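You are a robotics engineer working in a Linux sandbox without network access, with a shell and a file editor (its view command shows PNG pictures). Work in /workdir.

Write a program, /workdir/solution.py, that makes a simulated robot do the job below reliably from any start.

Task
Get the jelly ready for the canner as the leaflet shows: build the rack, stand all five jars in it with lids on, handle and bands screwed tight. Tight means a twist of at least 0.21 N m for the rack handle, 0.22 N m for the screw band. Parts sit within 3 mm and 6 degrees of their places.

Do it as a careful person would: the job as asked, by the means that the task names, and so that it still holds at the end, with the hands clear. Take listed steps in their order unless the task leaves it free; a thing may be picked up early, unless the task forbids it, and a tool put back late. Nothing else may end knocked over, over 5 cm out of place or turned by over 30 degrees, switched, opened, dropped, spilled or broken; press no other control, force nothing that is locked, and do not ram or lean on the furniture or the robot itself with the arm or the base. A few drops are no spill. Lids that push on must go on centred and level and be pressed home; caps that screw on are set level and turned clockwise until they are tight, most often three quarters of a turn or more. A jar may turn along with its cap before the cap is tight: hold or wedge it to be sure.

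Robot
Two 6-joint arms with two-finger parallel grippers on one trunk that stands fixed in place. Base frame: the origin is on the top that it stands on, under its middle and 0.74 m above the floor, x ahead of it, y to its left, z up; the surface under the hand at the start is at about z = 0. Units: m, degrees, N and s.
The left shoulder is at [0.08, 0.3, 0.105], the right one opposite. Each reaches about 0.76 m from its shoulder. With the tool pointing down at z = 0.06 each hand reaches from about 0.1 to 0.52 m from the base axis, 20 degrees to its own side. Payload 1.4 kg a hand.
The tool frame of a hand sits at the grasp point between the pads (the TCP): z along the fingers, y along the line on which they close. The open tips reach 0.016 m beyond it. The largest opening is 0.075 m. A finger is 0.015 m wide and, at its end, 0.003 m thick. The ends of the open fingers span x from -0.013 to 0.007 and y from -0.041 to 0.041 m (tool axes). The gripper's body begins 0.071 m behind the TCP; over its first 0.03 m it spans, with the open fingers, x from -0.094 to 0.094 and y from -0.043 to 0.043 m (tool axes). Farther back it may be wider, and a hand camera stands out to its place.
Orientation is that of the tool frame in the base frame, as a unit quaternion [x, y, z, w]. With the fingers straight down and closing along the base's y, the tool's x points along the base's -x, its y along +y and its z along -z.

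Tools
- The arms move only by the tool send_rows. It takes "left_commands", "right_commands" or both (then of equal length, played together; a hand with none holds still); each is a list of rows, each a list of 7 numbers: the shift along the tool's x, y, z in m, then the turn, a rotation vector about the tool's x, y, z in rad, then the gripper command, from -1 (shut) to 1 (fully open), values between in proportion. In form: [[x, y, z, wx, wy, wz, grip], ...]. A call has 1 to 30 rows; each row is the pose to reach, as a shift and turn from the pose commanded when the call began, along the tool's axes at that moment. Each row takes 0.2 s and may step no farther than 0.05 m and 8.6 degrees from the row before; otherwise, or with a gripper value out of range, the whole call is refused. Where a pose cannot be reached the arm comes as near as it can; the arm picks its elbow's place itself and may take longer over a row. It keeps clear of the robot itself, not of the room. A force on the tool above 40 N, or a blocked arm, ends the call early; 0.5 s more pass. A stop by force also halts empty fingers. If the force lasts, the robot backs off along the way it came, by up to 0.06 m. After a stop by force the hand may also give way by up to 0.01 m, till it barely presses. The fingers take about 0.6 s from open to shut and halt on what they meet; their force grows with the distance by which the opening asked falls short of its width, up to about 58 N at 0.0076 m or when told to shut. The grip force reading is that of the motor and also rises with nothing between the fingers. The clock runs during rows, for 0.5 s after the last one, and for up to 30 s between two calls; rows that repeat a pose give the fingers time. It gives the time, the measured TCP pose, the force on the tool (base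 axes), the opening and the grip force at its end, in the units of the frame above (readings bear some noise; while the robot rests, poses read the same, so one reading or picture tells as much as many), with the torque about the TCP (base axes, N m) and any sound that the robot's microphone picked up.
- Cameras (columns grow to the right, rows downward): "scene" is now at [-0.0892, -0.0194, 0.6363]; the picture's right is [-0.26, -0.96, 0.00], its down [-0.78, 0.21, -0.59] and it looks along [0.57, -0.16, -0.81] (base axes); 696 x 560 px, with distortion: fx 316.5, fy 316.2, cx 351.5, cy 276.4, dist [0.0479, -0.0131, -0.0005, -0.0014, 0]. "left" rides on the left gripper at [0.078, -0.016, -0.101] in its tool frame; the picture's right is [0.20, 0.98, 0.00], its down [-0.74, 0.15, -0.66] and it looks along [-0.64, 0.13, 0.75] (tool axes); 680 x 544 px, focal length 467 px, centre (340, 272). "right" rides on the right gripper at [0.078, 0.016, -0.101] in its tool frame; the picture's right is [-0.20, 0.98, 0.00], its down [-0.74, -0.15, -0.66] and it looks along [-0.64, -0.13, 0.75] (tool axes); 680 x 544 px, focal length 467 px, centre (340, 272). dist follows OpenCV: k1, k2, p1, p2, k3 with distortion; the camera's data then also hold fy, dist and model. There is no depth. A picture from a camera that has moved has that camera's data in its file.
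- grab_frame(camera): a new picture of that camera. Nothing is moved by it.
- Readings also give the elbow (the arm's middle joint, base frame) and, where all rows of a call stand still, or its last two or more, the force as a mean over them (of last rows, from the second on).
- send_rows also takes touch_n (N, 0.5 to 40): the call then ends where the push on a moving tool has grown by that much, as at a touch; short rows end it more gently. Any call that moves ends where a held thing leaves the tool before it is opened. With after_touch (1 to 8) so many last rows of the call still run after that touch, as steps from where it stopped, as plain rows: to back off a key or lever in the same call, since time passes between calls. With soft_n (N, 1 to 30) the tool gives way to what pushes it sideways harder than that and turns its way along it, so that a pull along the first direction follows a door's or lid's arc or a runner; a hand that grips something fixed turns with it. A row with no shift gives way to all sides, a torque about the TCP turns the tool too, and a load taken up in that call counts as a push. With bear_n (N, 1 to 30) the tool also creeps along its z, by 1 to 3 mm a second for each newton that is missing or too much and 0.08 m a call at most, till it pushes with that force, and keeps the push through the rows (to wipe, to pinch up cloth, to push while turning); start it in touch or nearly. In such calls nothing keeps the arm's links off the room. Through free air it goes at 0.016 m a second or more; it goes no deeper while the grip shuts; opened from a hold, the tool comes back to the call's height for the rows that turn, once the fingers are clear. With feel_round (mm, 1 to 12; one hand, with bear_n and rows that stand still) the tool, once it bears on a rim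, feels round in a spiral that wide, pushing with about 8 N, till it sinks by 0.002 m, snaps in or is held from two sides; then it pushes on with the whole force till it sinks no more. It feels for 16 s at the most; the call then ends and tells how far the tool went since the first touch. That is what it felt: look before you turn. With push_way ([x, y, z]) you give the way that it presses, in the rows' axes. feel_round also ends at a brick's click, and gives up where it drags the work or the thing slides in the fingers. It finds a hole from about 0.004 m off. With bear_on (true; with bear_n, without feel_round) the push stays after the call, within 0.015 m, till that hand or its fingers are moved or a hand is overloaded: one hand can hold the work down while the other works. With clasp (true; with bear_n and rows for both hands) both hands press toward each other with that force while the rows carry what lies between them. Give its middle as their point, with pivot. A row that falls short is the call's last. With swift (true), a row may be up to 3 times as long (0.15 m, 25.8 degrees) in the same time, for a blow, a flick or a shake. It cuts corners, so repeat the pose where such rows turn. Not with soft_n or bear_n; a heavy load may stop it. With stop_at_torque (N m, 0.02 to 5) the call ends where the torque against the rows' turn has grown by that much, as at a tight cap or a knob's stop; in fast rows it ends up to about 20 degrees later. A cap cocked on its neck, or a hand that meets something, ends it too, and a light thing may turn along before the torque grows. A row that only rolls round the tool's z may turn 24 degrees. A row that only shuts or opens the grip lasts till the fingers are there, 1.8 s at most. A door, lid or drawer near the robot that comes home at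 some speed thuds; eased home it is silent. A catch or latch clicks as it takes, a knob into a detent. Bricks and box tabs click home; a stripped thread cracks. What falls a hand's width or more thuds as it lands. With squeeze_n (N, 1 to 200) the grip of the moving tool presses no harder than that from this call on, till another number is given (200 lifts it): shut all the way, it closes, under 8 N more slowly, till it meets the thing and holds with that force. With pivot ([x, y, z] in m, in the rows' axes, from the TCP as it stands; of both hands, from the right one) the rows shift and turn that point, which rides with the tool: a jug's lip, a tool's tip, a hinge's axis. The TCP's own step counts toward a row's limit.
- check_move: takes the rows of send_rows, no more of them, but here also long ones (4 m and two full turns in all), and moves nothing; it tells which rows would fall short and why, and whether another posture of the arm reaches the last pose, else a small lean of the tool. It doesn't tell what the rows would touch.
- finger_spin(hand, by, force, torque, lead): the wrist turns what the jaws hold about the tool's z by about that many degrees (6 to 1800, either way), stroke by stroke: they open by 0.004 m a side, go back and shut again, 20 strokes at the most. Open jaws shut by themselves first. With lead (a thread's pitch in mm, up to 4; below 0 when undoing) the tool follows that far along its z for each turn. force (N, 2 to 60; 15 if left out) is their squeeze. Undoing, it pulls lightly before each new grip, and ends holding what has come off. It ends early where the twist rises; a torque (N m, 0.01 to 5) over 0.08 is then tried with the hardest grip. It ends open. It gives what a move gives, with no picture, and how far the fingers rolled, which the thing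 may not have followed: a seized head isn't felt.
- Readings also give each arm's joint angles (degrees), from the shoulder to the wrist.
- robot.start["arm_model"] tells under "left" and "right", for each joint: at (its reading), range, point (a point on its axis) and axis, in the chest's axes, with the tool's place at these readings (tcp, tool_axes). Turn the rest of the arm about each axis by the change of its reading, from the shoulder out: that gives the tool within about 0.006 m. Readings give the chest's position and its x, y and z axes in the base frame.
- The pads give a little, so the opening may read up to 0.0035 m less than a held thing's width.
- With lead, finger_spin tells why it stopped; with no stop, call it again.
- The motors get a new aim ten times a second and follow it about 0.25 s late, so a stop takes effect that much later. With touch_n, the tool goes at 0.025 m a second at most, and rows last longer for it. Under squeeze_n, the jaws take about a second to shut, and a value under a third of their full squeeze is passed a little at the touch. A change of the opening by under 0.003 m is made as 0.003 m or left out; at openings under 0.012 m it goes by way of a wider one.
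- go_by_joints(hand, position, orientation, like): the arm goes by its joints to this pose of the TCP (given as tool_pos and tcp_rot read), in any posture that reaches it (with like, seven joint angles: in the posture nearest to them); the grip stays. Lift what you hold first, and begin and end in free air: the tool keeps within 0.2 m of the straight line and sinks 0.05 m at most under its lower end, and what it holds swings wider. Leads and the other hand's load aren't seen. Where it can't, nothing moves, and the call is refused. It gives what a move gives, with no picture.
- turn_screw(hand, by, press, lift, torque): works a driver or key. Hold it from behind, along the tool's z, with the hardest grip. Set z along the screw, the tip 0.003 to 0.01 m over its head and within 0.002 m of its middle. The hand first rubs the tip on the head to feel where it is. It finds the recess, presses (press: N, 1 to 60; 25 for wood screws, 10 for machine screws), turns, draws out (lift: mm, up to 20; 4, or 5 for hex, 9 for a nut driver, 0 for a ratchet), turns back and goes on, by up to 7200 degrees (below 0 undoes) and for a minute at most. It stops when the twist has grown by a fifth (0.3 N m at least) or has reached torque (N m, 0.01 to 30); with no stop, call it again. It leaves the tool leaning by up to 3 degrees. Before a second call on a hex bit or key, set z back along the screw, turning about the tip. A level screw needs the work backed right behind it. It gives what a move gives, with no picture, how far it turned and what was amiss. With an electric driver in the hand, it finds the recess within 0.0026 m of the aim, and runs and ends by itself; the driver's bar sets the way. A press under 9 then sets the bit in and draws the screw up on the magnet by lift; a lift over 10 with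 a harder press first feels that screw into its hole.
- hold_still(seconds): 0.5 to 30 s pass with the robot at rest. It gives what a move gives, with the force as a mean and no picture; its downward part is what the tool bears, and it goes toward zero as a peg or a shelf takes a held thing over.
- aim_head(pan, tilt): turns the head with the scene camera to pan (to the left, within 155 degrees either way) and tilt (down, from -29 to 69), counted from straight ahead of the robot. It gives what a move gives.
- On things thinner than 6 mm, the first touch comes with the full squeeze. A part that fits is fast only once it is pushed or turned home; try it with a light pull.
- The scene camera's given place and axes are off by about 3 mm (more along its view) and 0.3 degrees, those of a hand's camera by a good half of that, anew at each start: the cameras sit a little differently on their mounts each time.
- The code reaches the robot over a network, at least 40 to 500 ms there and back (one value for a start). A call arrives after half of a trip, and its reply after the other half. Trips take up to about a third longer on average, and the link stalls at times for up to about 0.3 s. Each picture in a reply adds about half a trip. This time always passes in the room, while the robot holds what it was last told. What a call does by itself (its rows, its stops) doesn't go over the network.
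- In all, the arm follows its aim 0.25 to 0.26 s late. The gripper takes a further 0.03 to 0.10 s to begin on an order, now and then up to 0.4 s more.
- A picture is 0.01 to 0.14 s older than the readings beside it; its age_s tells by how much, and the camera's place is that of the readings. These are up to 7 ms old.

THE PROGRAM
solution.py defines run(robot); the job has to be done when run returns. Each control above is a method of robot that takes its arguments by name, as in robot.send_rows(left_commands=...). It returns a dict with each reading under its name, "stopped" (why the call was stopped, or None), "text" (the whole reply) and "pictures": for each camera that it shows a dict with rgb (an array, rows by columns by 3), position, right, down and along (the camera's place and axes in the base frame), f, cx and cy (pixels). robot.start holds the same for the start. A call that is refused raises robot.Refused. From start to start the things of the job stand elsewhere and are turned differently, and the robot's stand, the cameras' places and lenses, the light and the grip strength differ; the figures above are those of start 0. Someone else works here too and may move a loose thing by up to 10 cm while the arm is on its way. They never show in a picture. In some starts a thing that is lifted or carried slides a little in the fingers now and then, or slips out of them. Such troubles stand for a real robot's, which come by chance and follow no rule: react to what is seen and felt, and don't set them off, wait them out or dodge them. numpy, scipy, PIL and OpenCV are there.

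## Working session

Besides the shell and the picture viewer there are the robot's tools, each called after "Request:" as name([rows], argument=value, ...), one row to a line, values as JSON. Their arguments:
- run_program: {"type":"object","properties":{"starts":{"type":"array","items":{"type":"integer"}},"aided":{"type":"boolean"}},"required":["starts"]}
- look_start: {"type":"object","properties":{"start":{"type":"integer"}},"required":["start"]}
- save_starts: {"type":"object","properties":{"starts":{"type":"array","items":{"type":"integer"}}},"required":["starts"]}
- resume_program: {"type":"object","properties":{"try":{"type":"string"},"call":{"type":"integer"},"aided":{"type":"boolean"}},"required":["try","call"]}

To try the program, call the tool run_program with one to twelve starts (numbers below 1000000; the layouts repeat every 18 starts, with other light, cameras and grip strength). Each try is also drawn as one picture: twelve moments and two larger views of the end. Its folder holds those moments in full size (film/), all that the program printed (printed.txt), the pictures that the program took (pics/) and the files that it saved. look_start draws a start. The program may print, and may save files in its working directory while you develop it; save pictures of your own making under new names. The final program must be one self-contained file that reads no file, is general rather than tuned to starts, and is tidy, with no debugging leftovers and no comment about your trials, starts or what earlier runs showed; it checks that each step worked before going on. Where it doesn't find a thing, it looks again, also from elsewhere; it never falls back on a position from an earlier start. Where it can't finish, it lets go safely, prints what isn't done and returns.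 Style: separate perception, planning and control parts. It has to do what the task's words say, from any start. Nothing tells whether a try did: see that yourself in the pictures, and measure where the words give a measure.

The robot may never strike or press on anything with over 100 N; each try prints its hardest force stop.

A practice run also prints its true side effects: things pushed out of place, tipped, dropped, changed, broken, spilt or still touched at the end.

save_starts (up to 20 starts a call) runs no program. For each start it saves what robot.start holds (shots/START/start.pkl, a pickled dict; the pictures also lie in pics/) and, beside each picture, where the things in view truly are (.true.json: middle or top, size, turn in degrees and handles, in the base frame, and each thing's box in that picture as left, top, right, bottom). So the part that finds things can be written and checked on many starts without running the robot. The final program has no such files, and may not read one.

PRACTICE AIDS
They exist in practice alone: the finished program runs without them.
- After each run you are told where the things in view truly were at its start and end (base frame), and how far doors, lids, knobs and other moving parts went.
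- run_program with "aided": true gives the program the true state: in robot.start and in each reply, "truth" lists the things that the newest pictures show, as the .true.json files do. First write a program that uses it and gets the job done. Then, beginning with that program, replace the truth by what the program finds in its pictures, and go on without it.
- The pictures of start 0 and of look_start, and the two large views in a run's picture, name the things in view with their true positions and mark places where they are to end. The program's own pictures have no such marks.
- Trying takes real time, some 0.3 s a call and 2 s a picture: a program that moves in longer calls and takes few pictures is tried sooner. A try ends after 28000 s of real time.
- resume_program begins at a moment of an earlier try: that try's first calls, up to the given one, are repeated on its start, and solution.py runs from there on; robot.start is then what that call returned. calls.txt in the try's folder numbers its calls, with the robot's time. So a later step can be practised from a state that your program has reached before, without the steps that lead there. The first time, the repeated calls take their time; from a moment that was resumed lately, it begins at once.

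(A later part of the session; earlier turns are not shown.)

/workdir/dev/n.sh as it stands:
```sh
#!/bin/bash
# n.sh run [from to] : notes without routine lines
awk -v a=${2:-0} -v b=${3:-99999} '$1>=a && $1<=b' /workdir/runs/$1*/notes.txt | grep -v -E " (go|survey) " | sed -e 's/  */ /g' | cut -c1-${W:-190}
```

Request:
run_program(starts=[129,130,132,134,135,136,140,141,142,143,144,145], aided=true)

```text
start 129: the program ran to its end; ended at 2380 s after 1392 calls; force stops 0; side effects: none; picture: runs/047_start129/film.png
truly, at the start (base frame, m): canning rack plate middle [0.369, 0.19, 0.026], turned -97.0 degrees; rack spacer middle [0.398, 0.04, 0.009], turned 7.0 degrees; jar divider middle [0.406, -0.125, 0.015], turned -90.0 degrees; small jelly jar middle [0.504, 0.559, 0.039], turned 153.0 degrees; flat jar lid middle [0.397, 0.377, 0.019], turned -90.0 degrees; small jelly jar middle [0.491, 0.462, 0.039], turned 77.0 degrees; flat jar lid middle [0.322, 0.553, 0.019], turned -90.0 degrees; small jelly jar middle [0.472, 0.377, 0.039], turned -90.0 degrees; flat jar lid middle [0.322, 0.465, 0.019], turned -90.0 degrees; small jelly jar middle [0.397, 0.553, 0.039], turned -90.0 degrees; flat jar lid middle [0.322, 0.377, 0.019], turned -90.0 degrees; small jelly jar middle [0.397, 0.465, 0.039], turned -90.0 degrees; flat jar lid middle [0.247, 0.553, 0.019], turned -90.0 degrees; rack handle middle [0.486, -0.237, 0.064], turned -90.0 degrees; screw band middle [0.047, 0.472, 0.007], turned 93.0 degrees; screw band middle [0.173, 0.366, 0.007], turned 87.0 degrees
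truly, at the end (base frame, m): canning rack plate middle [0.372, 0.193, 0.026], turned -97.0 degrees; jar divider middle [0.375, 0.199, 0.039], turned -26.0 degrees; small jelly jar middle [0.438, 0.184, 0.037], turned -83.0 degrees; flat jar lid middle [0.383, 0.126, 0.067], turned 122.0 degrees; small jelly jar middle [0.401, 0.251, 0.037], turned -75.0 degrees; flat jar lid middle [0.323, 0.241, 0.067], turned -38.0 degrees; small jelly jar middle [0.313, 0.164, 0.037], turned 47.0 degrees; flat jar lid middle [0.4, 0.251, 0.067], turned -89.0 degrees; small jelly jar middle [0.324, 0.24, 0.037], turned 11.0 degrees; flat jar lid middle [0.314, 0.163, 0.067], turned -8.0 degrees; small jelly jar middle [0.383, 0.126, 0.037], turned 77.0 degrees; flat jar lid middle [0.438, 0.184, 0.067], turned 70.0 degrees; rack handle middle [0.372, 0.193, 0.102], turned -41.0 degrees; screw band middle [0.313, 0.164, 0.064], turned 9.0 degrees; screw band middle [0.324, 0.24, 0.064], turned 70.0 degrees; screw band middle [0.401, 0.251, 0.064], turned -67.0 degrees
Setback: the left arm was stopped: stopped in row 5 (left hand): the held thing left the tool; the commanded pose is now the measured one.
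Setback: the left arm was stopped: stopped in row 9 (left hand): the held thing left the tool; the commanded pose is now the measured one.
The rack is built and all five jars are sealed.
t=2380 calls=1392 pics=281 real=3996 cpu=331

start 130: the program ran to its end; ended at 3668 s after 1848 calls; force stops 0; side effects: none; picture: runs/047_start130/film.png
truly, at the start (base frame, m): canning rack plate middle [0.356, -0.132, 0.026], turned -90.0 degrees; rack spacer middle [0.498, -0.215, 0.013], turned -44.0 degrees; jar divider middle [0.406, -0.425, 0.015], turned -90.0 degrees; small jelly jar middle [0.497, 0.236, 0.039], turned 167.0 degrees; flat jar lid middle [0.404, 0.059, 0.019], turned -88.0 degrees; small jelly jar middle [0.494, 0.114, 0.039], turned -90.0 degrees; flat jar lid middle [0.324, 0.232, 0.019], turned -88.0 degrees; small jelly jar middle [0.487, 0.036, 0.039], turned 109.0 degrees; flat jar lid middle [0.326, 0.144, 0.019], turned -88.0 degrees; small jelly jar middle [0.399, 0.235, 0.039], turned -88.0 degrees; flat jar lid middle [0.329, 0.056, 0.019], turned -88.0 degrees; small jelly jar middle [0.417, 0.132, 0.039], turned 177.0 degrees; flat jar lid middle [0.249, 0.23, 0.019], turned -88.0 degrees; screw band middle [0.094, 0.027, 0.007], turned -166.0 degrees; screw band middle [0.064, 0.156, 0.007], turned 142.0 degrees; screw band middle [0.254, -0.302, 0.015], turned -34.0 degrees
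truly, at the end (base frame, m): canning rack plate middle [0.35, -0.12, 0.026], turned 52.0 degrees; rack spacer middle [0.35, -0.12, 0.019], turned 120.0 degrees; jar divider middle [0.345, -0.124, 0.039], turned 124.0 degrees; small jelly jar middle [0.418, -0.123, 0.037], turned -43.0 degrees; flat jar lid middle [0.369, -0.183, 0.067], turned -121.0 degrees; small jelly jar middle [0.373, -0.059, 0.037], turned 124.0 degrees; flat jar lid middle [0.418, -0.124, 0.067], turned 90.0 degrees; small jelly jar middle [0.368, -0.183, 0.037], turned -22.0 degrees; flat jar lid middle [0.294, -0.157, 0.067], turned -152.0 degrees; small jelly jar middle [0.298, -0.079, 0.037], turned 153.0 degrees; flat jar lid middle [0.373, -0.06, 0.067], turned -162.0 degrees; small jelly jar middle [0.294, -0.156, 0.037], turned 148.0 degrees; flat jar lid middle [0.299, -0.079, 0.067], turned 73.0 degrees; rack handle middle [0.35, -0.12, 0.102], turned 112.0 degrees; screw band middle [0.368, -0.183, 0.064], turned -107.0 degrees; screw band middle [0.294, -0.156, 0.064], turned -120.0 degrees
Setback: the handle doesn't go into its place.
Setback: the divider doesn't sit well.
Setback: the divider doesn't sit well.
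Setback: the fingers missed the jar.
Setback: the lid doesn't sit well.
Setback: the right arm was stopped: stopped in row 8 (right hand): the held thing left the tool; the commanded pose is now the measured one.
Setback: the right arm was stopped: stopped in row 12 (right hand): the held thing left the tool; the commanded pose is now the measured one.
Setback: the band has swivelled in the fingers.
The rack is built and all five jars are sealed.
t=3668 calls=1848 pics=383 real=5949 cpu=402

start 132: the program ran to its end; ended at 3637 s after 2022 calls; force stops 0; side effects: none; picture: runs/047_start132/film.png
truly, at the start (base frame, m): canning rack plate middle [0.385, -0.144, 0.026], turned 3.0 degrees; rack spacer middle [0.365, -0.265, 0.009], turned 2.0 degrees; jar divider middle [0.406, -0.425, 0.015], turned -90.0 degrees; small jelly jar middle [0.506, 0.262, 0.039], turned -103.0 degrees; flat jar lid middle [0.397, 0.077, 0.019], turned -90.0 degrees; small jelly jar middle [0.523, 0.179, 0.036], turned 20.0 degrees; flat jar lid middle [0.322, 0.253, 0.019], turned -90.0 degrees; small jelly jar middle [0.484, 0.038, 0.039], turned -143.0 degrees; flat jar lid middle [0.322, 0.165, 0.019], turned -90.0 degrees; small jelly jar middle [0.388, 0.252, 0.039], turned -164.0 degrees; flat jar lid middle [0.322, 0.077, 0.019], turned -90.0 degrees; small jelly jar middle [0.435, 0.145, 0.039], turned -89.0 degrees; flat jar lid middle [0.247, 0.253, 0.019], turned -90.0 degrees; rack handle middle [0.474, -0.557, 0.021], turned 179.0 degrees; screw band middle [0.256, 0.087, 0.015], turned -7.0 degrees; screw band middle [0.137, 0.122, 0.007], turned 86.0 degrees
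truly, at the end (base frame, m): canning rack plate middle [0.373, -0.116, 0.026], turned 90.0 degrees; rack spacer middle [0.373, -0.116, 0.019], turned 21.0 degrees; jar divider middle [0.371, -0.109, 0.039], turned 18.0 degrees; small jelly jar middle [0.351, -0.178, 0.037], turned -6.0 degrees; flat jar lid middle [0.354, -0.052, 0.067], turned -77.0 degrees; small jelly jar middle [0.428, -0.155, 0.037], turned -143.0 degrees; flat jar lid middle [0.428, -0.155, 0.067], turned 135.0 degrees; small jelly jar middle [0.353, -0.052, 0.037], turned 166.0 degrees; flat jar lid middle [0.351, -0.178, 0.067], turned -156.0 degrees; small jelly jar middle [0.427, -0.078, 0.037], turned -88.0 degrees; flat jar lid middle [0.426, -0.078, 0.067], turned 103.0 degrees; small jelly jar middle [0.305, -0.115, 0.037], turned -128.0 degrees; flat jar lid middle [0.305, -0.116, 0.067], turned 73.0 degrees; rack handle middle [0.373, -0.116, 0.102], turned 152.0 degrees; screw band middle [0.427, -0.078, 0.064], turned 112.0 degrees; screw band middle [0.351, -0.178, 0.064], turned -150.0 degrees
Setback: the right arm finds no free way.
Setback: the divider doesn't sit well.
Setback: the divider doesn't sit well.
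Setback: the handle doesn't go into its place.
Setback: the divider doesn't sit well.
Setback: the divider doesn't sit well.
Setback: the left arm finds no free way.
Setback: the lid doesn't go into its place.
Setback: the hand doesn't get to the band.
Setback: the right arm was stopped: stopped in row 3 (right hand): the held thing left the tool; the commanded pose is now the measured one.
Setback: the lid doesn't sit well.
The rack is built and all five jars are sealed.
t=3637 calls=2022 pics=422 real=5512 cpu=418

start 134: the program ran to its end; ended at 4201 s after 1774 calls; force stops 0; side effects: none; picture: runs/047_start134/film.png
truly, at the start (base frame, m): canning rack plate middle [0.345, 0.257, 0.026], turned -93.0 degrees; rack spacer middle [0.504, 0.241, 0.013], turned -130.0 degrees; jar divider middle [0.393, 0.016, 0.015], turned -100.0 degrees; small jelly jar middle [0.472, 0.653, 0.039], turned -90.0 degrees; flat jar lid middle [0.397, 0.477, 0.019], turned -90.0 degrees; small jelly jar middle [0.472, 0.565, 0.039], turned -90.0 degrees; flat jar lid middle [0.322, 0.653, 0.019], turned -90.0 degrees; small jelly jar middle [0.497, 0.396, 0.031], turned -101.0 degrees; flat jar lid middle [0.322, 0.565, 0.019], turned -90.0 degrees; small jelly jar middle [0.397, 0.653, 0.039], turned -90.0 degrees; flat jar lid middle [0.322, 0.477, 0.019], turned -90.0 degrees; small jelly jar middle [0.397, 0.565, 0.039], turned -90.0 degrees; flat jar lid middle [0.247, 0.653, 0.019], turned -90.0 degrees; rack handle middle [0.495, -0.14, 0.064], turned -87.0 degrees; screw band middle [0.13, 0.478, 0.007], turned -138.0 degrees; screw band middle [0.236, 0.441, 0.015], turned -131.0 degrees
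truly, at the end (base frame, m): canning rack plate middle [0.345, 0.26, 0.026], turned -95.0 degrees; rack spacer middle [0.345, 0.26, 0.019], turned -138.0 degrees; jar divider middle [0.351, 0.259, 0.039], turned -95.0 degrees; small jelly jar middle [0.296, 0.303, 0.037], turned 137.0 degrees; flat jar lid middle [0.371, 0.32, 0.067], turned -143.0 degrees; small jelly jar middle [0.288, 0.227, 0.037], turned -105.0 degrees; flat jar lid middle [0.295, 0.304, 0.067], turned -41.0 degrees; small jelly jar middle [0.371, 0.319, 0.037], turned -95.0 degrees; flat jar lid middle [0.411, 0.255, 0.067], turned 140.0 degrees; small jelly jar middle [0.411, 0.254, 0.037], turned 2.0 degrees; flat jar lid middle [0.359, 0.195, 0.067], turned 147.0 degrees; small jelly jar middle [0.359, 0.196, 0.037], turned 145.0 degrees; flat jar lid middle [0.442, 0.305, 0.007], turned 28.0 degrees; rack handle middle [0.345, 0.26, 0.102], turned -44.0 degrees; screw band middle [0.371, 0.319, 0.064], turned 122.0 degrees; screw band middle [0.411, 0.254, 0.064], turned 56.0 degrees
Setback: the left arm was stopped: stopped in row 9 (left hand): the held thing left the tool; the commanded pose is now the measured one.
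Setback: no lid is within reach.
Setback: no lid is within reach.
Setback: no lid is within reach.
Setback: no lid is within reach.
Setback: no lid is within reach.
Setback: no lid is within reach.
Setback: the rack doesn't show.
Setback: the band or its place doesn't show.
Setback: the left arm was stopped: stopped in row 6 (left hand): the held thing left the tool; the commanded pose is now the measured one.
Setback: the lid lies otherwise than it seemed to.
Setback: the left arm was stopped: stopped in row 15 (left hand): the held thing left the tool; the commanded pose is now the measured one.
Setback: no lid is within reach.
CAP ['1 lid(s) not in the rack', '1 band(s) not in the rack']
t=4201 calls=1774 pics=486 real=6254 cpu=846

start 135: the program ran to its end; ended at 2753 s after 1510 calls; force stops 0; side effects: none; picture: runs/047_start135/film.png
truly, at the start (base frame, m): canning rack plate middle [0.303, -0.149, 0.026], turned -80.0 degrees; rack spacer middle [0.456, -0.262, 0.009], turned -5.0 degrees; jar divider middle [0.406, -0.425, 0.015], turned -90.0 degrees; small jelly jar middle [0.469, 0.273, 0.039], turned -79.0 degrees; flat jar lid middle [0.397, 0.077, 0.019], turned -90.0 degrees; small jelly jar middle [0.526, 0.159, 0.036], turned -31.0 degrees; flat jar lid middle [0.322, 0.253, 0.019], turned -90.0 degrees; small jelly jar middle [0.474, -0.036, 0.031], turned 99.0 degrees; flat jar lid middle [0.322, 0.165, 0.019], turned -90.0 degrees; small jelly jar middle [0.397, 0.253, 0.039], turned -90.0 degrees; flat jar lid middle [0.322, 0.077, 0.019], turned -90.0 degrees; small jelly jar middle [0.397, 0.165, 0.039], turned -90.0 degrees; flat jar lid middle [0.247, 0.253, 0.019], turned -90.0 degrees; rack handle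 middle [0.332, -0.557, 0.018], turned -153.0 degrees; screw band middle [0.103, 0.109, 0.007], turned -139.0 degrees; screw band middle [0.203, 0.034, 0.011], turned -82.0 degrees
truly, at the end (base frame, m): canning rack plate middle [0.299, -0.142, 0.026], turned -83.0 degrees; rack spacer middle [0.299, -0.142, 0.019], turned -15.0 degrees; jar divider middle [0.3, -0.135, 0.039], turned -11.0 degrees; small jelly jar middle [0.366, -0.134, 0.037], turned 52.0 degrees; flat jar lid middle [0.249, -0.187, 0.067], turned 87.0 degrees; small jelly jar middle [0.326, -0.2, 0.037], turned 161.0 degrees; flat jar lid middle [0.366, -0.134, 0.067], turned 168.0 degrees; small jelly jar middle [0.249, -0.186, 0.037], turned -73.0 degrees; flat jar lid middle [0.241, -0.108, 0.067], turned 65.0 degrees; small jelly jar middle [0.242, -0.108, 0.037], turned 146.0 degrees; flat jar lid middle [0.313, -0.077, 0.067], turned -110.0 degrees; small jelly jar middle [0.313, -0.076, 0.037], turned 43.0 degrees; flat jar lid middle [0.326, -0.2, 0.067], turned -133.0 degrees; rack handle middle [0.299, -0.142, 0.102], turned 174.0 degrees; screw band middle [0.242, -0.108, 0.064], turned -10.0 degrees; screw band middle [0.326, -0.2, 0.064], turned -27.0 degrees
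Setback: the fingers missed the jar.
Setback: the left arm finds no free way.
Setback: the left arm was stopped: stopped in row 5 (left hand): the held thing left the tool; the commanded pose is now the measured one.
Setback: the right arm was stopped: stopped in row 4 (right hand): the held thing left the tool; the commanded pose is now the measured one.
The rack is built and all five jars are sealed.
t=2753 calls=1510 pics=305 real=4452 cpu=289

start 136: the program ran to its end; ended at 1858 s after 614 calls; force stops 0; side effects: none; picture: runs/047_start136/film.png
truly, at the start (base frame, m): canning rack plate middle [0.382, -0.161, 0.026], turned -93.0 degrees; rack spacer middle [0.439, -0.304, 0.013], turned 128.0 degrees; jar divider middle [0.406, -0.475, 0.015], turned -90.0 degrees; small jelly jar middle [0.472, 0.203, 0.039], turned -90.0 degrees; flat jar lid middle [0.397, 0.027, 0.019], turned -90.0 degrees; small jelly jar middle [0.488, 0.087, 0.039], turned -66.0 degrees; flat jar lid middle [0.322, 0.203, 0.019], turned -90.0 degrees; small jelly jar middle [0.488, -0.004, 0.039], turned -159.0 degrees; flat jar lid middle [0.322, 0.115, 0.019], turned -90.0 degrees; small jelly jar middle [0.397, 0.203, 0.039], turned -90.0 degrees; flat jar lid middle [0.322, 0.027, 0.019], turned -90.0 degrees; small jelly jar middle [0.397, 0.115, 0.039], turned -90.0 degrees; flat jar lid middle [0.247, 0.203, 0.019], turned -90.0 degrees; rack handle middle [0.39, -0.629, 0.013], turned -91.0 degrees; screw band middle [0.045, 0.137, 0.007], turned 159.0 degrees; screw band middle [0.123, 0.035, 0.007], turned 126.0 degrees
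truly, at the end (base frame, m): canning rack plate middle [0.382, -0.159, 0.026], turned -93.0 degrees; rack spacer middle [0.381, -0.159, 0.019], turned 151.0 degrees; jar divider middle [0.384, -0.153, 0.039], turned -24.0 degrees; small jelly jar middle [0.472, 0.203, 0.039], turned -90.0 degrees; flat jar lid middle [0.397, 0.027, 0.019], turned -90.0 degrees; small jelly jar middle [0.488, 0.087, 0.039], turned -66.0 degrees; flat jar lid middle [0.322, 0.203, 0.019], turned -90.0 degrees; small jelly jar middle [0.488, -0.004, 0.039], turned -159.0 degrees; flat jar lid middle [0.322, 0.115, 0.019], turned -90.0 degrees; small jelly jar middle [0.397, 0.203, 0.039], turned -90.0 degrees; flat jar lid middle [0.322, 0.027, 0.019], turned -90.0 degrees; small jelly jar middle [0.397, 0.115, 0.039], turned -90.0 degrees; flat jar lid middle [0.247, 0.203, 0.019], turned -90.0 degrees; rack handle middle [0.451, -0.302, 0.013], turned -9.0 degrees; screw band middle [0.045, 0.137, 0.007], turned 159.0 degrees; screw band middle [0.123, 0.035, 0.007], turned 126.0 degrees
Setback: the handle is not where it was.
Setback: the right arm was stopped: stopped in row 6 (right hand): the held thing left the tool; the commanded pose is now the measured one.
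Setback: the divider doesn't sit well.
Setback: the handle is not where it was.
Setback: the handle is not where it was.
Setback: the handle is not where it was.
Setback: the handle is not where it was.
Setback: the handle is not where it was.
Setback: the handle is not where it was.
Setback: the handle is not where it was.
Setback: the right arm was stopped: stopped in row 11 (right hand): the held thing left the tool; the commanded pose is now the measured one.
Setback: the handle is not where it was.
Not done: 1 handle(s) not in the rack; 5 jar(s) not in the rack; 5 lid(s) not in the rack; 5 band(s) not in the rack.
t=1858 calls=614 pics=201 real=2480 cpu=663

start 140: the program ran to its end; ended at 3267 s after 1660 calls; force stops 0; side effects: jr lid1 is still touched; picture: runs/047_start140/film.png
truly, at the start (base frame, m): canning rack plate middle [0.353, -0.119, 0.026], turned 178.0 degrees; rack spacer middle [0.398, -0.267, 0.013], turned -32.0 degrees; jar divider middle [0.406, -0.425, 0.015], turned -90.0 degrees; small jelly jar middle [0.526, 0.253, 0.036], turned 93.0 degrees; flat jar lid middle [0.397, 0.077, 0.019], turned -90.0 degrees; small jelly jar middle [0.489, 0.167, 0.039], turned -60.0 degrees; flat jar lid middle [0.322, 0.253, 0.019], turned -90.0 degrees; small jelly jar middle [0.485, 0.061, 0.039], turned -144.0 degrees; flat jar lid middle [0.322, 0.165, 0.019], turned -90.0 degrees; small jelly jar middle [0.383, 0.242, 0.039], turned -92.0 degrees; flat jar lid middle [0.322, 0.077, 0.019], turned -90.0 degrees; small jelly jar middle [0.397, 0.165, 0.039], turned -90.0 degrees; flat jar lid middle [0.247, 0.253, 0.019], turned -90.0 degrees; rack handle middle [0.486, -0.537, 0.064], turned -90.0 degrees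; screw band middle [0.087, 0.143, 0.007], turned 47.0 degrees; screw band middle [0.2, 0.1, 0.013], turned -127.0 degrees
truly, at the end (base frame, m): canning rack plate middle [0.349, -0.119, 0.026], turned 178.0 degrees; rack spacer middle [0.349, -0.119, 0.019], turned -8.0 degrees; jar divider middle [0.353, -0.114, 0.039], turned -39.0 degrees; small jelly jar middle [0.346, -0.184, 0.037], turned -113.0 degrees; flat jar lid middle [0.264, -0.09, 0.008], turned -143.0 degrees; small jelly jar middle [0.413, -0.144, 0.037], turned -158.0 degrees; flat jar lid middle [0.411, -0.143, 0.13], turned 49.0 degrees; small jelly jar middle [0.313, -0.063, 0.037], turned 126.0 degrees; flat jar lid middle [0.322, 0.165, 0.019], turned -90.0 degrees; small jelly jar middle [0.391, -0.066, 0.037], turned -54.0 degrees; flat jar lid middle [0.391, -0.067, 0.067], turned 65.0 degrees; small jelly jar middle [0.38, -0.109, 0.086], turned -151.0 degrees; flat jar lid middle [0.313, -0.063, 0.067], turned -126.0 degrees; rack handle middle [0.349, -0.119, 0.102], turned -39.0 degrees; screw band middle [0.087, 0.143, 0.007], turned 47.0 degrees; screw band middle [0.391, -0.066, 0.064], turned -32.0 degrees
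Setback: the spacer lies otherwise than it seemed to.
Setback: the left arm finds no free way.
Setback: the lid doesn't sit well.
Setback: the lid is not where it was.
Setback: no lid is within reach.
Setback: the lid is not where it was.
Setback: no lid is within reach.
Setback: no lid is within reach.
Setback: no lid is within reach.
Setback: no lid is within reach.
Setback: no lid is within reach.
Setback: no lid is within reach.
Setback: no lid is within reach.
Setback: the lid doesn't sit well.
Setback: the lid or its place doesn't show.
CAP ['3 lid(s) not in the rack', '3 band(s) not in the rack']
t=3267 calls=1660 pics=493 real=4337 cpu=516

start 141: the program ran to its end; ended at 2394 s after 1474 calls; force stops 0; side effects: none; picture: runs/047_start141/film.png
truly, at the start (base frame, m): canning rack plate middle [0.322, 0.055, 0.026], turned -107.0 degrees; rack spacer middle [0.496, 0.069, 0.013], turned -45.0 degrees; jar divider middle [0.406, -0.225, 0.015], turned -90.0 degrees; small jelly jar middle [0.493, 0.461, 0.039], turned -79.0 degrees; flat jar lid middle [0.399, 0.279, 0.019], turned -90.0 degrees; small jelly jar middle [0.492, 0.356, 0.039], turned -69.0 degrees; flat jar lid middle [0.324, 0.454, 0.019], turned -90.0 degrees; small jelly jar middle [0.474, 0.279, 0.039], turned -90.0 degrees; flat jar lid middle [0.324, 0.366, 0.019], turned -90.0 degrees; small jelly jar middle [0.399, 0.455, 0.039], turned -90.0 degrees; flat jar lid middle [0.324, 0.278, 0.019], turned -90.0 degrees; small jelly jar middle [0.399, 0.367, 0.039], turned -90.0 degrees; flat jar lid middle [0.249, 0.454, 0.019], turned -90.0 degrees; rack handle middle [0.486, -0.337, 0.064], turned -90.0 degrees; screw band middle [0.202, 0.374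, 0.013], turned -79.0 degrees; screw band middle [0.216, 0.236, 0.012], turned -133.0 degrees
truly, at the end (base frame, m): canning rack plate middle [0.336, 0.063, 0.026], turned -35.0 degrees; jar divider middle [0.332, 0.068, 0.039], turned 38.0 degrees; small jelly jar middle [0.294, 0.116, 0.037], turned -150.0 degrees; flat jar lid middle [0.273, 0.041, 0.067], turned 93.0 degrees; small jelly jar middle [0.338, -0.001, 0.037], turned -157.0 degrees; flat jar lid middle [0.295, 0.116, 0.067], turned -11.0 degrees; small jelly jar middle [0.4, 0.045, 0.037], turned -120.0 degrees; flat jar lid middle [0.374, 0.12, 0.067], turned -146.0 degrees; small jelly jar middle [0.272, 0.042, 0.037], turned 141.0 degrees; flat jar lid middle [0.339, -0.001, 0.067], turned 162.0 degrees; small jelly jar middle [0.374, 0.119, 0.037], turned -130.0 degrees; flat jar lid middle [0.4, 0.045, 0.067], turned -56.0 degrees; rack handle middle [0.336, 0.063, 0.102], turned -59.0 degrees; screw band middle [0.374, 0.119, 0.064], turned 93.0 degrees; screw band middle [0.272, 0.042, 0.064], turned -79.0 degrees; screw band middle [0.294, 0.116, 0.064], turned -125.0 degrees
Setback: the divider doesn't sit well.
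Setback: the divider doesn't sit well.
Setback: the band is not where it was.
The rack is built and all five jars are sealed.
t=2394 calls=1474 pics=284 real=3868 cpu=208

start 142: the program ran to its end; ended at 2633 s after 1262 calls; force stops 0; side effects: none; picture: runs/047_start142/film.png
truly, at the start (base frame, m): canning rack plate middle [0.35, 0.17, 0.026], turned -90.0 degrees; rack spacer middle [0.301, 0.026, 0.013], turned -109.0 degrees; jar divider middle [0.406, -0.125, 0.015], turned -90.0 degrees; small jelly jar middle [0.472, 0.553, 0.039], turned -90.0 degrees; flat jar lid middle [0.397, 0.377, 0.019], turned -90.0 degrees; small jelly jar middle [0.472, 0.465, 0.039], turned -90.0 degrees; flat jar lid middle [0.322, 0.553, 0.019], turned -90.0 degrees; small jelly jar middle [0.499, 0.087, 0.031], turned 178.0 degrees; flat jar lid middle [0.322, 0.465, 0.019], turned -90.0 degrees; small jelly jar middle [0.397, 0.553, 0.039], turned -90.0 degrees; flat jar lid middle [0.322, 0.377, 0.019], turned -90.0 degrees; small jelly jar middle [0.397, 0.465, 0.039], turned -90.0 degrees; flat jar lid middle [0.247, 0.553, 0.019], turned -90.0 degrees; rack handle middle [0.357, -0.264, 0.016], turned -64.0 degrees; screw band middle [0.132, 0.484, 0.007], turned 119.0 degrees; screw band middle [0.237, 0.418, 0.015], turned 106.0 degrees
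truly, at the end (base frame, m): canning rack plate middle [0.348, 0.172, 0.026], turned -92.0 degrees; jar divider middle [0.354, 0.172, 0.039], turned -92.0 degrees; small jelly jar middle [0.292, 0.135, 0.037], turned -106.0 degrees; flat jar lid middle [0.37, 0.234, 0.067], turned -155.0 degrees; small jelly jar middle [0.414, 0.17, 0.037], turned 178.0 degrees; flat jar lid middle [0.292, 0.136, 0.067], turned -138.0 degrees; small jelly jar middle [0.37, 0.235, 0.037], turned -30.0 degrees; flat jar lid middle [0.364, 0.109, 0.067], turned 139.0 degrees; small jelly jar middle [0.294, 0.214, 0.037], turned 51.0 degrees; flat jar lid middle [0.414, 0.171, 0.067], turned -137.0 degrees; small jelly jar middle [0.364, 0.108, 0.037], turned 110.0 degrees; flat jar lid middle [0.295, 0.214, 0.067], turned 37.0 degrees; rack handle middle [0.348, 0.172, 0.102], turned -96.0 degrees; screw band middle [0.37, 0.235, 0.064], turned -7.0 degrees; screw band middle [0.414, 0.17, 0.064], turned -29.0 degrees; screw band middle [0.364, 0.108, 0.064], turned 85.0 degrees
Setback: the lid doesn't go into its place.
The rack is built and all five jars are sealed.
t=2633 calls=1262 pics=252 real=4196 cpu=195

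start 143: the program ran to its end; ended at 2535 s after 1424 calls; force stops 0; side effects: none; picture: runs/047_start143/film.png
truly, at the start (base frame, m): canning rack plate middle [0.35, -0.13, 0.026], turned -90.0 degrees; rack spacer middle [0.496, -0.211, 0.013], turned -93.0 degrees; jar divider middle [0.391, -0.404, 0.015], turned -49.0 degrees; small jelly jar middle [0.472, 0.253, 0.039], turned -90.0 degrees; flat jar lid middle [0.397, 0.077, 0.019], turned -90.0 degrees; small jelly jar middle [0.472, 0.165, 0.039], turned -90.0 degrees; flat jar lid middle [0.322, 0.253, 0.019], turned -90.0 degrees; small jelly jar middle [0.472, 0.077, 0.039], turned -90.0 degrees; flat jar lid middle [0.322, 0.165, 0.019], turned -90.0 degrees; small jelly jar middle [0.397, 0.253, 0.039], turned -90.0 degrees; flat jar lid middle [0.322, 0.077, 0.019], turned -90.0 degrees; small jelly jar middle [0.397, 0.165, 0.039], turned -90.0 degrees; flat jar lid middle [0.247, 0.253, 0.019], turned -90.0 degrees; rack handle middle [0.637, -0.484, 0.013], turned -65.0 degrees; screw band middle [0.191, 0.169, 0.011], turned -36.0 degrees; screw band middle [0.222, 0.026, 0.012], turned 133.0 degrees
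truly, at the end (base frame, m): canning rack plate middle [0.348, -0.131, 0.026], turned -82.0 degrees; jar divider middle [0.349, -0.124, 0.039], turned -11.0 degrees; small jelly jar middle [0.376, -0.189, 0.037], turned 140.0 degrees; flat jar lid middle [0.375, -0.189, 0.067], turned -60.0 degrees; small jelly jar middle [0.414, -0.122, 0.037], turned 143.0 degrees; flat jar lid middle [0.415, -0.123, 0.067], turned 112.0 degrees; small jelly jar middle [0.3, -0.174, 0.037], turned -119.0 degrees; flat jar lid middle [0.292, -0.098, 0.067], turned 53.0 degrees; small jelly jar middle [0.291, -0.098, 0.037], turned 147.0 degrees; flat jar lid middle [0.362, -0.065, 0.067], turned -168.0 degrees; small jelly jar middle [0.362, -0.064, 0.037], turned 35.0 degrees; flat jar lid middle [0.3, -0.174, 0.067], turned -150.0 degrees; rack handle middle [0.348, -0.131, 0.102], turned -88.0 degrees; screw band middle [0.376, -0.189, 0.064], turned -151.0 degrees; screw band middle [0.414, -0.122, 0.064], turned -59.0 degrees; screw band middle [0.291, -0.098, 0.064], turned 66.0 degrees
Setback: the spacer lies otherwise than it seemed to.
Setback: the fingers missed the sealed jar.
Setback: the left arm was stopped: stopped in row 1 (right hand): the held thing left the tool; the commanded pose is now the measured one.
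The rack is built and all five jars are sealed.
t=2535 calls=1424 pics=281 real=4068 cpu=239

start 144: the program ran to its end; ended at 3187 s after 1765 calls; force stops 0; side effects: none; picture: runs/047_start144/film.png
truly, at the start (base frame, m): canning rack plate middle [0.323, -0.193, 0.026], turned 8.0 degrees; rack spacer middle [0.484, -0.102, 0.013], turned -142.0 degrees; jar divider middle [0.406, -0.475, 0.015], turned -90.0 degrees; small jelly jar middle [0.472, 0.203, 0.039], turned -90.0 degrees; flat jar lid middle [0.397, 0.027, 0.019], turned -90.0 degrees; small jelly jar middle [0.472, 0.115, 0.039], turned -90.0 degrees; flat jar lid middle [0.322, 0.203, 0.019], turned -90.0 degrees; small jelly jar middle [0.495, 0.01, 0.039], turned 158.0 degrees; flat jar lid middle [0.322, 0.115, 0.019], turned -90.0 degrees; small jelly jar middle [0.397, 0.203, 0.039], turned -90.0 degrees; flat jar lid middle [0.322, 0.027, 0.019], turned -90.0 degrees; small jelly jar middle [0.397, 0.115, 0.039], turned -90.0 degrees; flat jar lid middle [0.247, 0.203, 0.019], turned -90.0 degrees; screw band middle [0.141, 0.092, 0.007], turned 70.0 degrees; screw band middle [0.147, 0.004, 0.007], turned -56.0 degrees; screw band middle [0.254, -0.546, 0.015], turned 3.0 degrees
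truly, at the end (base frame, m): canning rack plate middle [0.32, -0.193, 0.026], turned 7.0 degrees; rack spacer middle [0.319, -0.193, 0.019], turned 171.0 degrees; jar divider middle [0.326, -0.191, 0.039], turned -66.0 degrees; small jelly jar middle [0.38, -0.165, 0.037], turned 134.0 degrees; flat jar lid middle [0.38, -0.166, 0.067], turned -157.0 degrees; small jelly jar middle [0.149, -0.176, 0.026], turned 153.0 degrees; flat jar lid middle [0.286, -0.251, 0.067], turned -172.0 degrees; small jelly jar middle [0.286, -0.25, 0.037], turned 124.0 degrees; flat jar lid middle [0.314, -0.127, 0.067], turned -166.0 degrees; small jelly jar middle [0.365, -0.241, 0.037], turned 77.0 degrees; flat jar lid middle [0.364, -0.241, 0.067], turned 57.0 degrees; small jelly jar middle [0.313, -0.126, 0.037], turned -154.0 degrees; rack handle middle [0.32, -0.193, 0.102], turned -105.0 degrees; screw band middle [0.286, -0.25, 0.064], turned 136.0 degrees; screw band middle [0.134, -0.204, 0.026], turned -27.0 degrees; screw band middle [0.38, -0.165, 0.064], turned -58.0 degrees
Setback: the band or its place doesn't show.
Setback: the band or its place doesn't show.
Setback: the fingers missed the lid.
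Setback: the fingers missed the lid.
Setback: the fingers missed the lid.
Setback: the fingers missed the lid.
Setback: the fingers missed the lid.
Setback: the fingers missed the lid.
Setback: no lid is within reach.
Setback: no lid is within reach.
Setback: no lid is within reach.
Setback: no lid is within reach.
Setback: no lid is within reach.
Setback: no lid is within reach.
Not done: 1 lid(s) not in the rack; 1 band(s) not in the rack.
t=3187 calls=1765 pics=489 real=4354 cpu=258

start 145: the program ran to its end; ended at 2558 s after 1448 calls; force stops 0; side effects: none; picture: runs/047_start145/film.png
truly, at the start (base frame, m): canning rack plate middle [0.372, 0.178, 0.026], turned -161.0 degrees; rack spacer middle [0.378, 0.031, 0.009], turned -1.0 degrees; jar divider middle [0.406, -0.125, 0.015], turned -90.0 degrees; small jelly jar middle [0.505, 0.567, 0.039], turned 130.0 degrees; flat jar lid middle [0.397, 0.377, 0.019], turned -90.0 degrees; small jelly jar middle [0.486, 0.477, 0.039], turned 59.0 degrees; flat jar lid middle [0.322, 0.553, 0.019], turned -90.0 degrees; small jelly jar middle [0.472, 0.377, 0.039], turned -90.0 degrees; flat jar lid middle [0.322, 0.465, 0.019], turned -90.0 degrees; small jelly jar middle [0.397, 0.553, 0.039], turned -90.0 degrees; flat jar lid middle [0.322, 0.377, 0.019], turned -90.0 degrees; small jelly jar middle [0.397, 0.465, 0.039], turned -90.0 degrees; flat jar lid middle [0.247, 0.553, 0.019], turned -90.0 degrees; rack handle middle [0.433, -0.268, 0.016], turned -108.0 degrees; screw band middle [0.25, 0.431, 0.015], turned 164.0 degrees; screw band middle [0.254, 0.352, 0.015], turned -176.0 degrees
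truly, at the end (base frame, m): canning rack plate middle [0.372, 0.185, 0.026], turned -172.0 degrees; jar divider middle [0.379, 0.185, 0.039], turned -101.0 degrees; small jelly jar middle [0.313, 0.156, 0.037], turned 65.0 degrees; flat jar lid middle [0.381, 0.121, 0.067], turned 177.0 degrees; small jelly jar middle [0.403, 0.244, 0.037], turned -149.0 degrees; flat jar lid middle [0.328, 0.235, 0.067], turned 16.0 degrees; small jelly jar middle [0.436, 0.174, 0.037], turned 140.0 degrees; flat jar lid middle [0.402, 0.245, 0.067], turned -138.0 degrees; small jelly jar middle [0.327, 0.235, 0.037], turned 35.0 degrees; flat jar lid middle [0.314, 0.155, 0.067], turned 72.0 degrees; small jelly jar middle [0.38, 0.12, 0.037], turned -93.0 degrees; flat jar lid middle [0.436, 0.175, 0.067], turned -108.0 degrees; rack handle middle [0.372, 0.185, 0.102], turned -111.0 degrees; screw band middle [0.313, 0.156, 0.064], turned -128.0 degrees; screw band middle [0.38, 0.12, 0.064], turned -7.0 degrees; screw band middle [0.436, 0.174, 0.064], turned 78.0 degrees
The rack is built and all five jars are sealed.
t=2558 calls=1448 pics=297 real=4211 cpu=212
```

```bash
cd /workdir; W=160 dev/n.sh 047_start136 | grep -E "SETBACK|HOP|locate|fallen|SEATED|beneath|set down|stopped|second|SHORT|LAG" | sed -n 8,58p | cut -c1-170
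```

```text
 190 #86 p28 SEATED divider place=0 off=(-0.6 -0.6 1.7|0.0 0.0 0.2) T[div +4,+9 z32 y-21 t0] T[pla +2,+2 z0 y-93 t0]
 190 #87 p29 HOP handle right grip1 lean-60 from (437,-633,10.4 t86) to None (220,-137,0.0 t0) cost 12.0 q[-48 32 -3 -49 -17 -38]
 206 #89 p30 locate handle fit=0.60 (441,-637,8.8 t85) moved=(4.0 -4.7 -1.6|0.1 0.9 -1.6) T[han +4,-0 z-13 y-91 t85]
 210 #91 p31 locate handle fit=0.65 (440,-637,8.8 t85) moved=(-0.6 0.4 -0.1|0.1 0.6 -0.0) T[han +5,-0 z-13 y-91 t85]
 234 #99 p32 set down (229,-136,7.1 t1) T[han +12,+2 z7 y-135 t10]
 238 #103 p33 HOP handle right grip0 lean10 from (220,-137,0.0 t0) to 0 (380,-163,46.0 t0) cost 0.2 q[ 46 -9 27 -28 -1 -4]
 250 #108 p34 locate handle fit=0.22 (233,-120,1.0 t0) moved=(12.9 17.4 1.0|-0.3 -0.3 -0.0) T[han -12,-25 z-14 y-155 t86]
 250 #108 p34 SETBACK the handle is not where it was take:2392 < install:2826 < attempt:3007
 303 #128 p42 fallen handle spot=[203.7 -100.8 14.0] (239,-195,10.2 t87) fit=0.64 share=0.68 over=False T[han +0,-2 z-14 y-155 t86]
 342 #130 p42 HOP handle right grip0 lean60 from (239,-195,10.2 t87) to None (430,-362,8.0 t0) cost 8.7 q[ 71 26 18 -22 17 -36]
 361 #133 p43 locate handle fit=0.53 (240,-196,9.4 t85) moved=(0.5 -0.4 -0.8|1.7 0.6 0.8) T[han +1,-1 z-14 y-155 t86]
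 364 #135 p44 locate handle fit=0.48 (241,-196,9.4 t85) moved=(0.8 -0.2 -0.1|0.0 0.0 0.2) T[han -0,-0 z-14 y-155 t86]
 379 #140 p44 stopped stopped in row 6 (right hand): the held thing left the tool; the commanded pose is now the measured one force=[1.20 1.00 0.20] torque=[-0.
 381 #142 p44 SETBACK the right arm was stopped: stopped in row 6 (right hand): the held thing left the tool; the commanded pose is now the measured one send:21
 419 #160 p52 fallen handle spot=[363.3 -232.2 40.8] (288,-288,8.6 t71) fit=0.69 share=0.74 over=False T[han +3,-0 z-13 y142 t70]
 456 #161 p52 HOP handle right grip2 lean105 from (288,-288,8.6 t71) to None (345,-447,24.0 t90) cost 15.2 q[ -2 -19 56 -65 -21 -34]
 471 #163 p53 locate handle fit=0.66 (287,-288,9.3 t72) moved=(-0.3 0.3 0.7|-0.7 1.0 -0.7) T[han +3,-0 z-13 y142 t70]
 475 #166 p54 locate handle fit=0.71 (287,-288,9.6 t72) moved=(0.0 0.1 0.2|0.1 -0.2 0.6) T[han +3,-1 z-13 y142 t70]
 492 #173 p55 set down (344,-448,20.7 t91) T[han +3,-3 z-3 y137 t87]
 496 #177 p56 HOP handle right grip0 lean75 from (345,-447,24.0 t90) to None (430,-362,8.0 t0) cost 9.2 q[ -2 39 -11 -18 11 -46]
 509 #179 p57 locate handle fit=0.77 (345,-453,17.7 t86) moved=(-0.2 -6.4 -6.3|2.9 -2.8 -2.1) T[han +6,+1 z-5 y144 t85]
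 512 #181 p58 locate handle fit=0.73 (345,-454,17.7 t86) moved=(-0.1 -1.2 -0.0|0.2 -0.3 -0.3) T[han +6,+2 z-5 y144 t85]
 533 #189 p59 set down (426,-362,4.5 t0) T[han -0,-1 z7 y142 t3]
 538 #193 p60 HOP handle right grip0 lean15 from (430,-362,8.0 t0) to 0 (381,-162,46.0 t0) cost 0.2 q[-10 18 -4 -29 0 0]
 546 #196 p61 locate handle fit=0.66 (425,-363,6.2 t1) moved=(-4.9 -0.5 -1.8|-0.5 -0.8 0.0) T[han +3,+0 z8 y142 t0]
 549 #198 p62 locate handle fit=0.68 (425,-362,6.6 t0) moved=(-0.5 0.8 0.4|-0.3 -0.3 -0.0) T[han +3,-1 z8 y142 t0]
 563 #206 p64 beneath off=(-1.7 -0.1 0.5|-0.2 0.2 5.1)
 566 #208 p65 beneath off=(-1.8 -0.0 0.6|-0.2 0.1 5.1)
 566 #208 p65 SETBACK the divider doesn't sit well offer:2576 < put_in:2593 < install:2834 < attempt:3007
 579 #213 p66 set down (427,-362,5.2 t1) T[han +1,+0 z8 y142 t1]
 599 #222 p69 HOP divider right grip0 lean-0 from (383,-161,32.0 t0) to 0 (381,-160,32.0 t0) cost 1.4 q[ 24 29 -5 -24 0 -3]
 604 #224 p70 locate divider fit=0.48 (379,-160,32.0 t0) moved=(-3.7 1.6 -0.0|0.3 0.0 6.2) T[div +4,+7 z32 y-7 t0]
 608 #226 p71 locate divider fit=0.61 (381,-159,32.2 t1) moved=(1.4 0.4 0.2|0.8 0.2 1.5) T[div +2,+6 z32 y-7 t0]
 632 #239 p73 SEATED divider place=0 off=(-0.6 0.2 1.2|0.1 0.1 0.7) T[div +5,+7 z32 y-19 t0] T[pla +3,+1 z0 y-93 t0]
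 632 #240 p74 HOP handle right grip0 lean20 from (430,-362,8.0 t0) to 0 (379,-161,46.0 t0) cost 0.4 q[ -9 13 3 -36 0 0]
 639 #243 p75 locate handle fit=0.26 (411,-356,6.9 t1) moved=(-18.8 5.5 -1.1|-1.4 -0.4 -0.1) T[han +62,+46 z-4 y-22 t90]
 639 #243 p75 SETBACK the handle is not where it was take:2392 < install:2826 < attempt:3007
 688 #264 p85 fallen handle spot=[486.5 -269.3 14.2] (447,-361,17.9 t92) fit=0.63 share=0.82 over=False T[han +4,+1 z-4 y-22 t90]
 724 #265 p85 HOP handle right grip1 lean90 from (447,-361,17.9 t92) to None (345,-447,24.0 t90) cost 15.9 q[ 4 39 -14 -23 1 -62]
 741 #268 p86 locate handle fit=0.72 (449,-361,16.8 t90) moved=(1.6 0.4 -1.1|1.3 -0.5 1.0) T[han +3,+0 z-4 y-22 t90]
 744 #270 p87 locate handle fit=0.79 (449,-361,17.9 t90) moved=(0.4 -0.6 1.1|0.1 -0.0 0.1) T[han +3,+1 z-4 y-22 t90]
 760 #277 p88 set down (346,-447,24.5 t90) T[han +4,+0 z4 y-45 t90]
 765 #281 p89 HOP handle right grip0 lean75 from (345,-447,24.0 t90) to None (430,-362,8.0 t0) cost 10.3 q[ -2 39 -11 -18 11 -46]
 778 #283 p90 locate handle fit=0.77 (343,-449,17.0 t86) moved=(-2.8 -2.0 -7.0|3.1 -3.0 1.1) T[han +6,+0 z-5 y-46 t85]
 781 #285 p91 locate handle fit=0.71 (344,-450,17.4 t85) moved=(1.0 -1.2 0.4|0.2 -0.2 -0.1) T[han +5,+2 z-5 y-46 t85]
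 802 #293 p92 set down (427,-362,4.6 t1) T[han +1,+0 z7 y-126 t3]
 807 #297 p93 HOP handle right grip0 lean10 from (430,-362,8.0 t0) to 0 (381,-161,46.0 t0) cost 1.4 q[-10 23 -11 -22 0 0]
 817 #301 p94 locate handle fit=0.30 (455,-347,8.8 t2) moved=(24.6 14.7 0.8|1.3 -1.8 -0.1) T[han +17,+48 z-8 y141 t86]
 817 #301 p94 SETBACK the handle is not where it was take:2392 < install:2826 < attempt:3007
 866 #322 p104 fallen handle spot=[479.5 -259.6 14.2] (454,-357,8.9 t84) fit=0.64 share=0.81 over=False T[han +4,+1 z-8 y141 t86]
 902 #323 p104 HOP handle right grip1 lean-60 from (454,-357,8.9 t84) to None (355,-362,8.0 t0) cost 11.8 q[ 4 36 -11 -18 23 108]
```

```bash
cd /workdir; grep -h -E "SHORT|LAG" runs/047*/notes.txt | cut -c1-200 | head -20; echo; for f in runs/047*/notes.txt; do grep -E "SEATED lid" $f | sed -E 's/.*T\[lid [^ ]* z([0-9]+) y[^ ]* t([0-9]+).*/\1t\2/' | tr '\n' ' '; echo " $(grep -c pinched $f) ${f:14:3}"; done
```

```text
 3154 #1793 p371 SHORT right hand out of reach, approached as far as the arm can: row 2 (row 2: the arm would meet the robot's body; short by 0.009 m and 0.0 degrees) 
 3157 #1796 p371 SHORT right hand out of reach, approached as far as the arm can: row 2 (row 2: the arm would meet the robot's body; short by 0.006 m and 1.0 degrees) 
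 3160 #1799 p372 SHORT right hand out of reach, approached as far as the arm can: row 2 (row 2: the arm would meet the robot's body; short by 0.006 m and 0.0 degrees) 
 3160 #1799 p372 LAG by=[-1.7 2.1 7.1 -8.8 0.9 -1.8]
 3162 #1801 p372 SHORT right hand out of reach, approached as far as the arm can: row 2 (row 2: the arm would meet the robot's body; short by 0.005 m and 1.0 degrees) 
 3162 #1801 p372 LAG by=[-1.7 1.5 6.1 -7.4 0.9 -1.5]
 3211 #1815 p377 SHORT right hand out of reach, approached as far as the arm can: row 3 (row 3: the arm would meet the robot's body; short by 0.007 m and 0.0 degrees) 
 3213 #1817 p377 SHORT right hand out of reach, approached as far as the arm can: row 2 (row 2: the arm would meet the robot's body; short by 0.003 m and 0.0 degrees) 
 1440 #847 p183 LAG by=[0.8 1.7 1.0 -5.7 -4.9 0.8]
 1442 #849 p183 LAG by=[0.8 1.8 1.1 -5.9 -5.0 0.3]
 1444 #851 p184 LAG by=[0.6 2.4 1.6 -7.6 -5.2 -0.5]
 1450 #852 p184 LAG by=[-0.1 2.4 1.5 -11.1 -1.0 -0.1]

66t0 66t0 66t0 66t0 66t0  4 129
66t0 66t0 66t0 65t4 66t0 66t0  6 130
66t0 66t0 68t0 66t0 66t0 66t0  2 132
66t0 66t0 66t0 66t0  3 134
66t0 66t0 66t0 66t0 66t0  3 135
 0 136
66t0 66t0 6t0 64t6  4 140
66t0 66t0 66t0 66t0 66t0  5 141
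66t0 66t0 66t0 66t0 66t0  5 142
66t0 66t0 66t0 66t0 66t0  4 143
66t0 66t0 66t0 66t0 66t0  2 144
66t0 66t0 66t0 66t0 66t0  5 145
```

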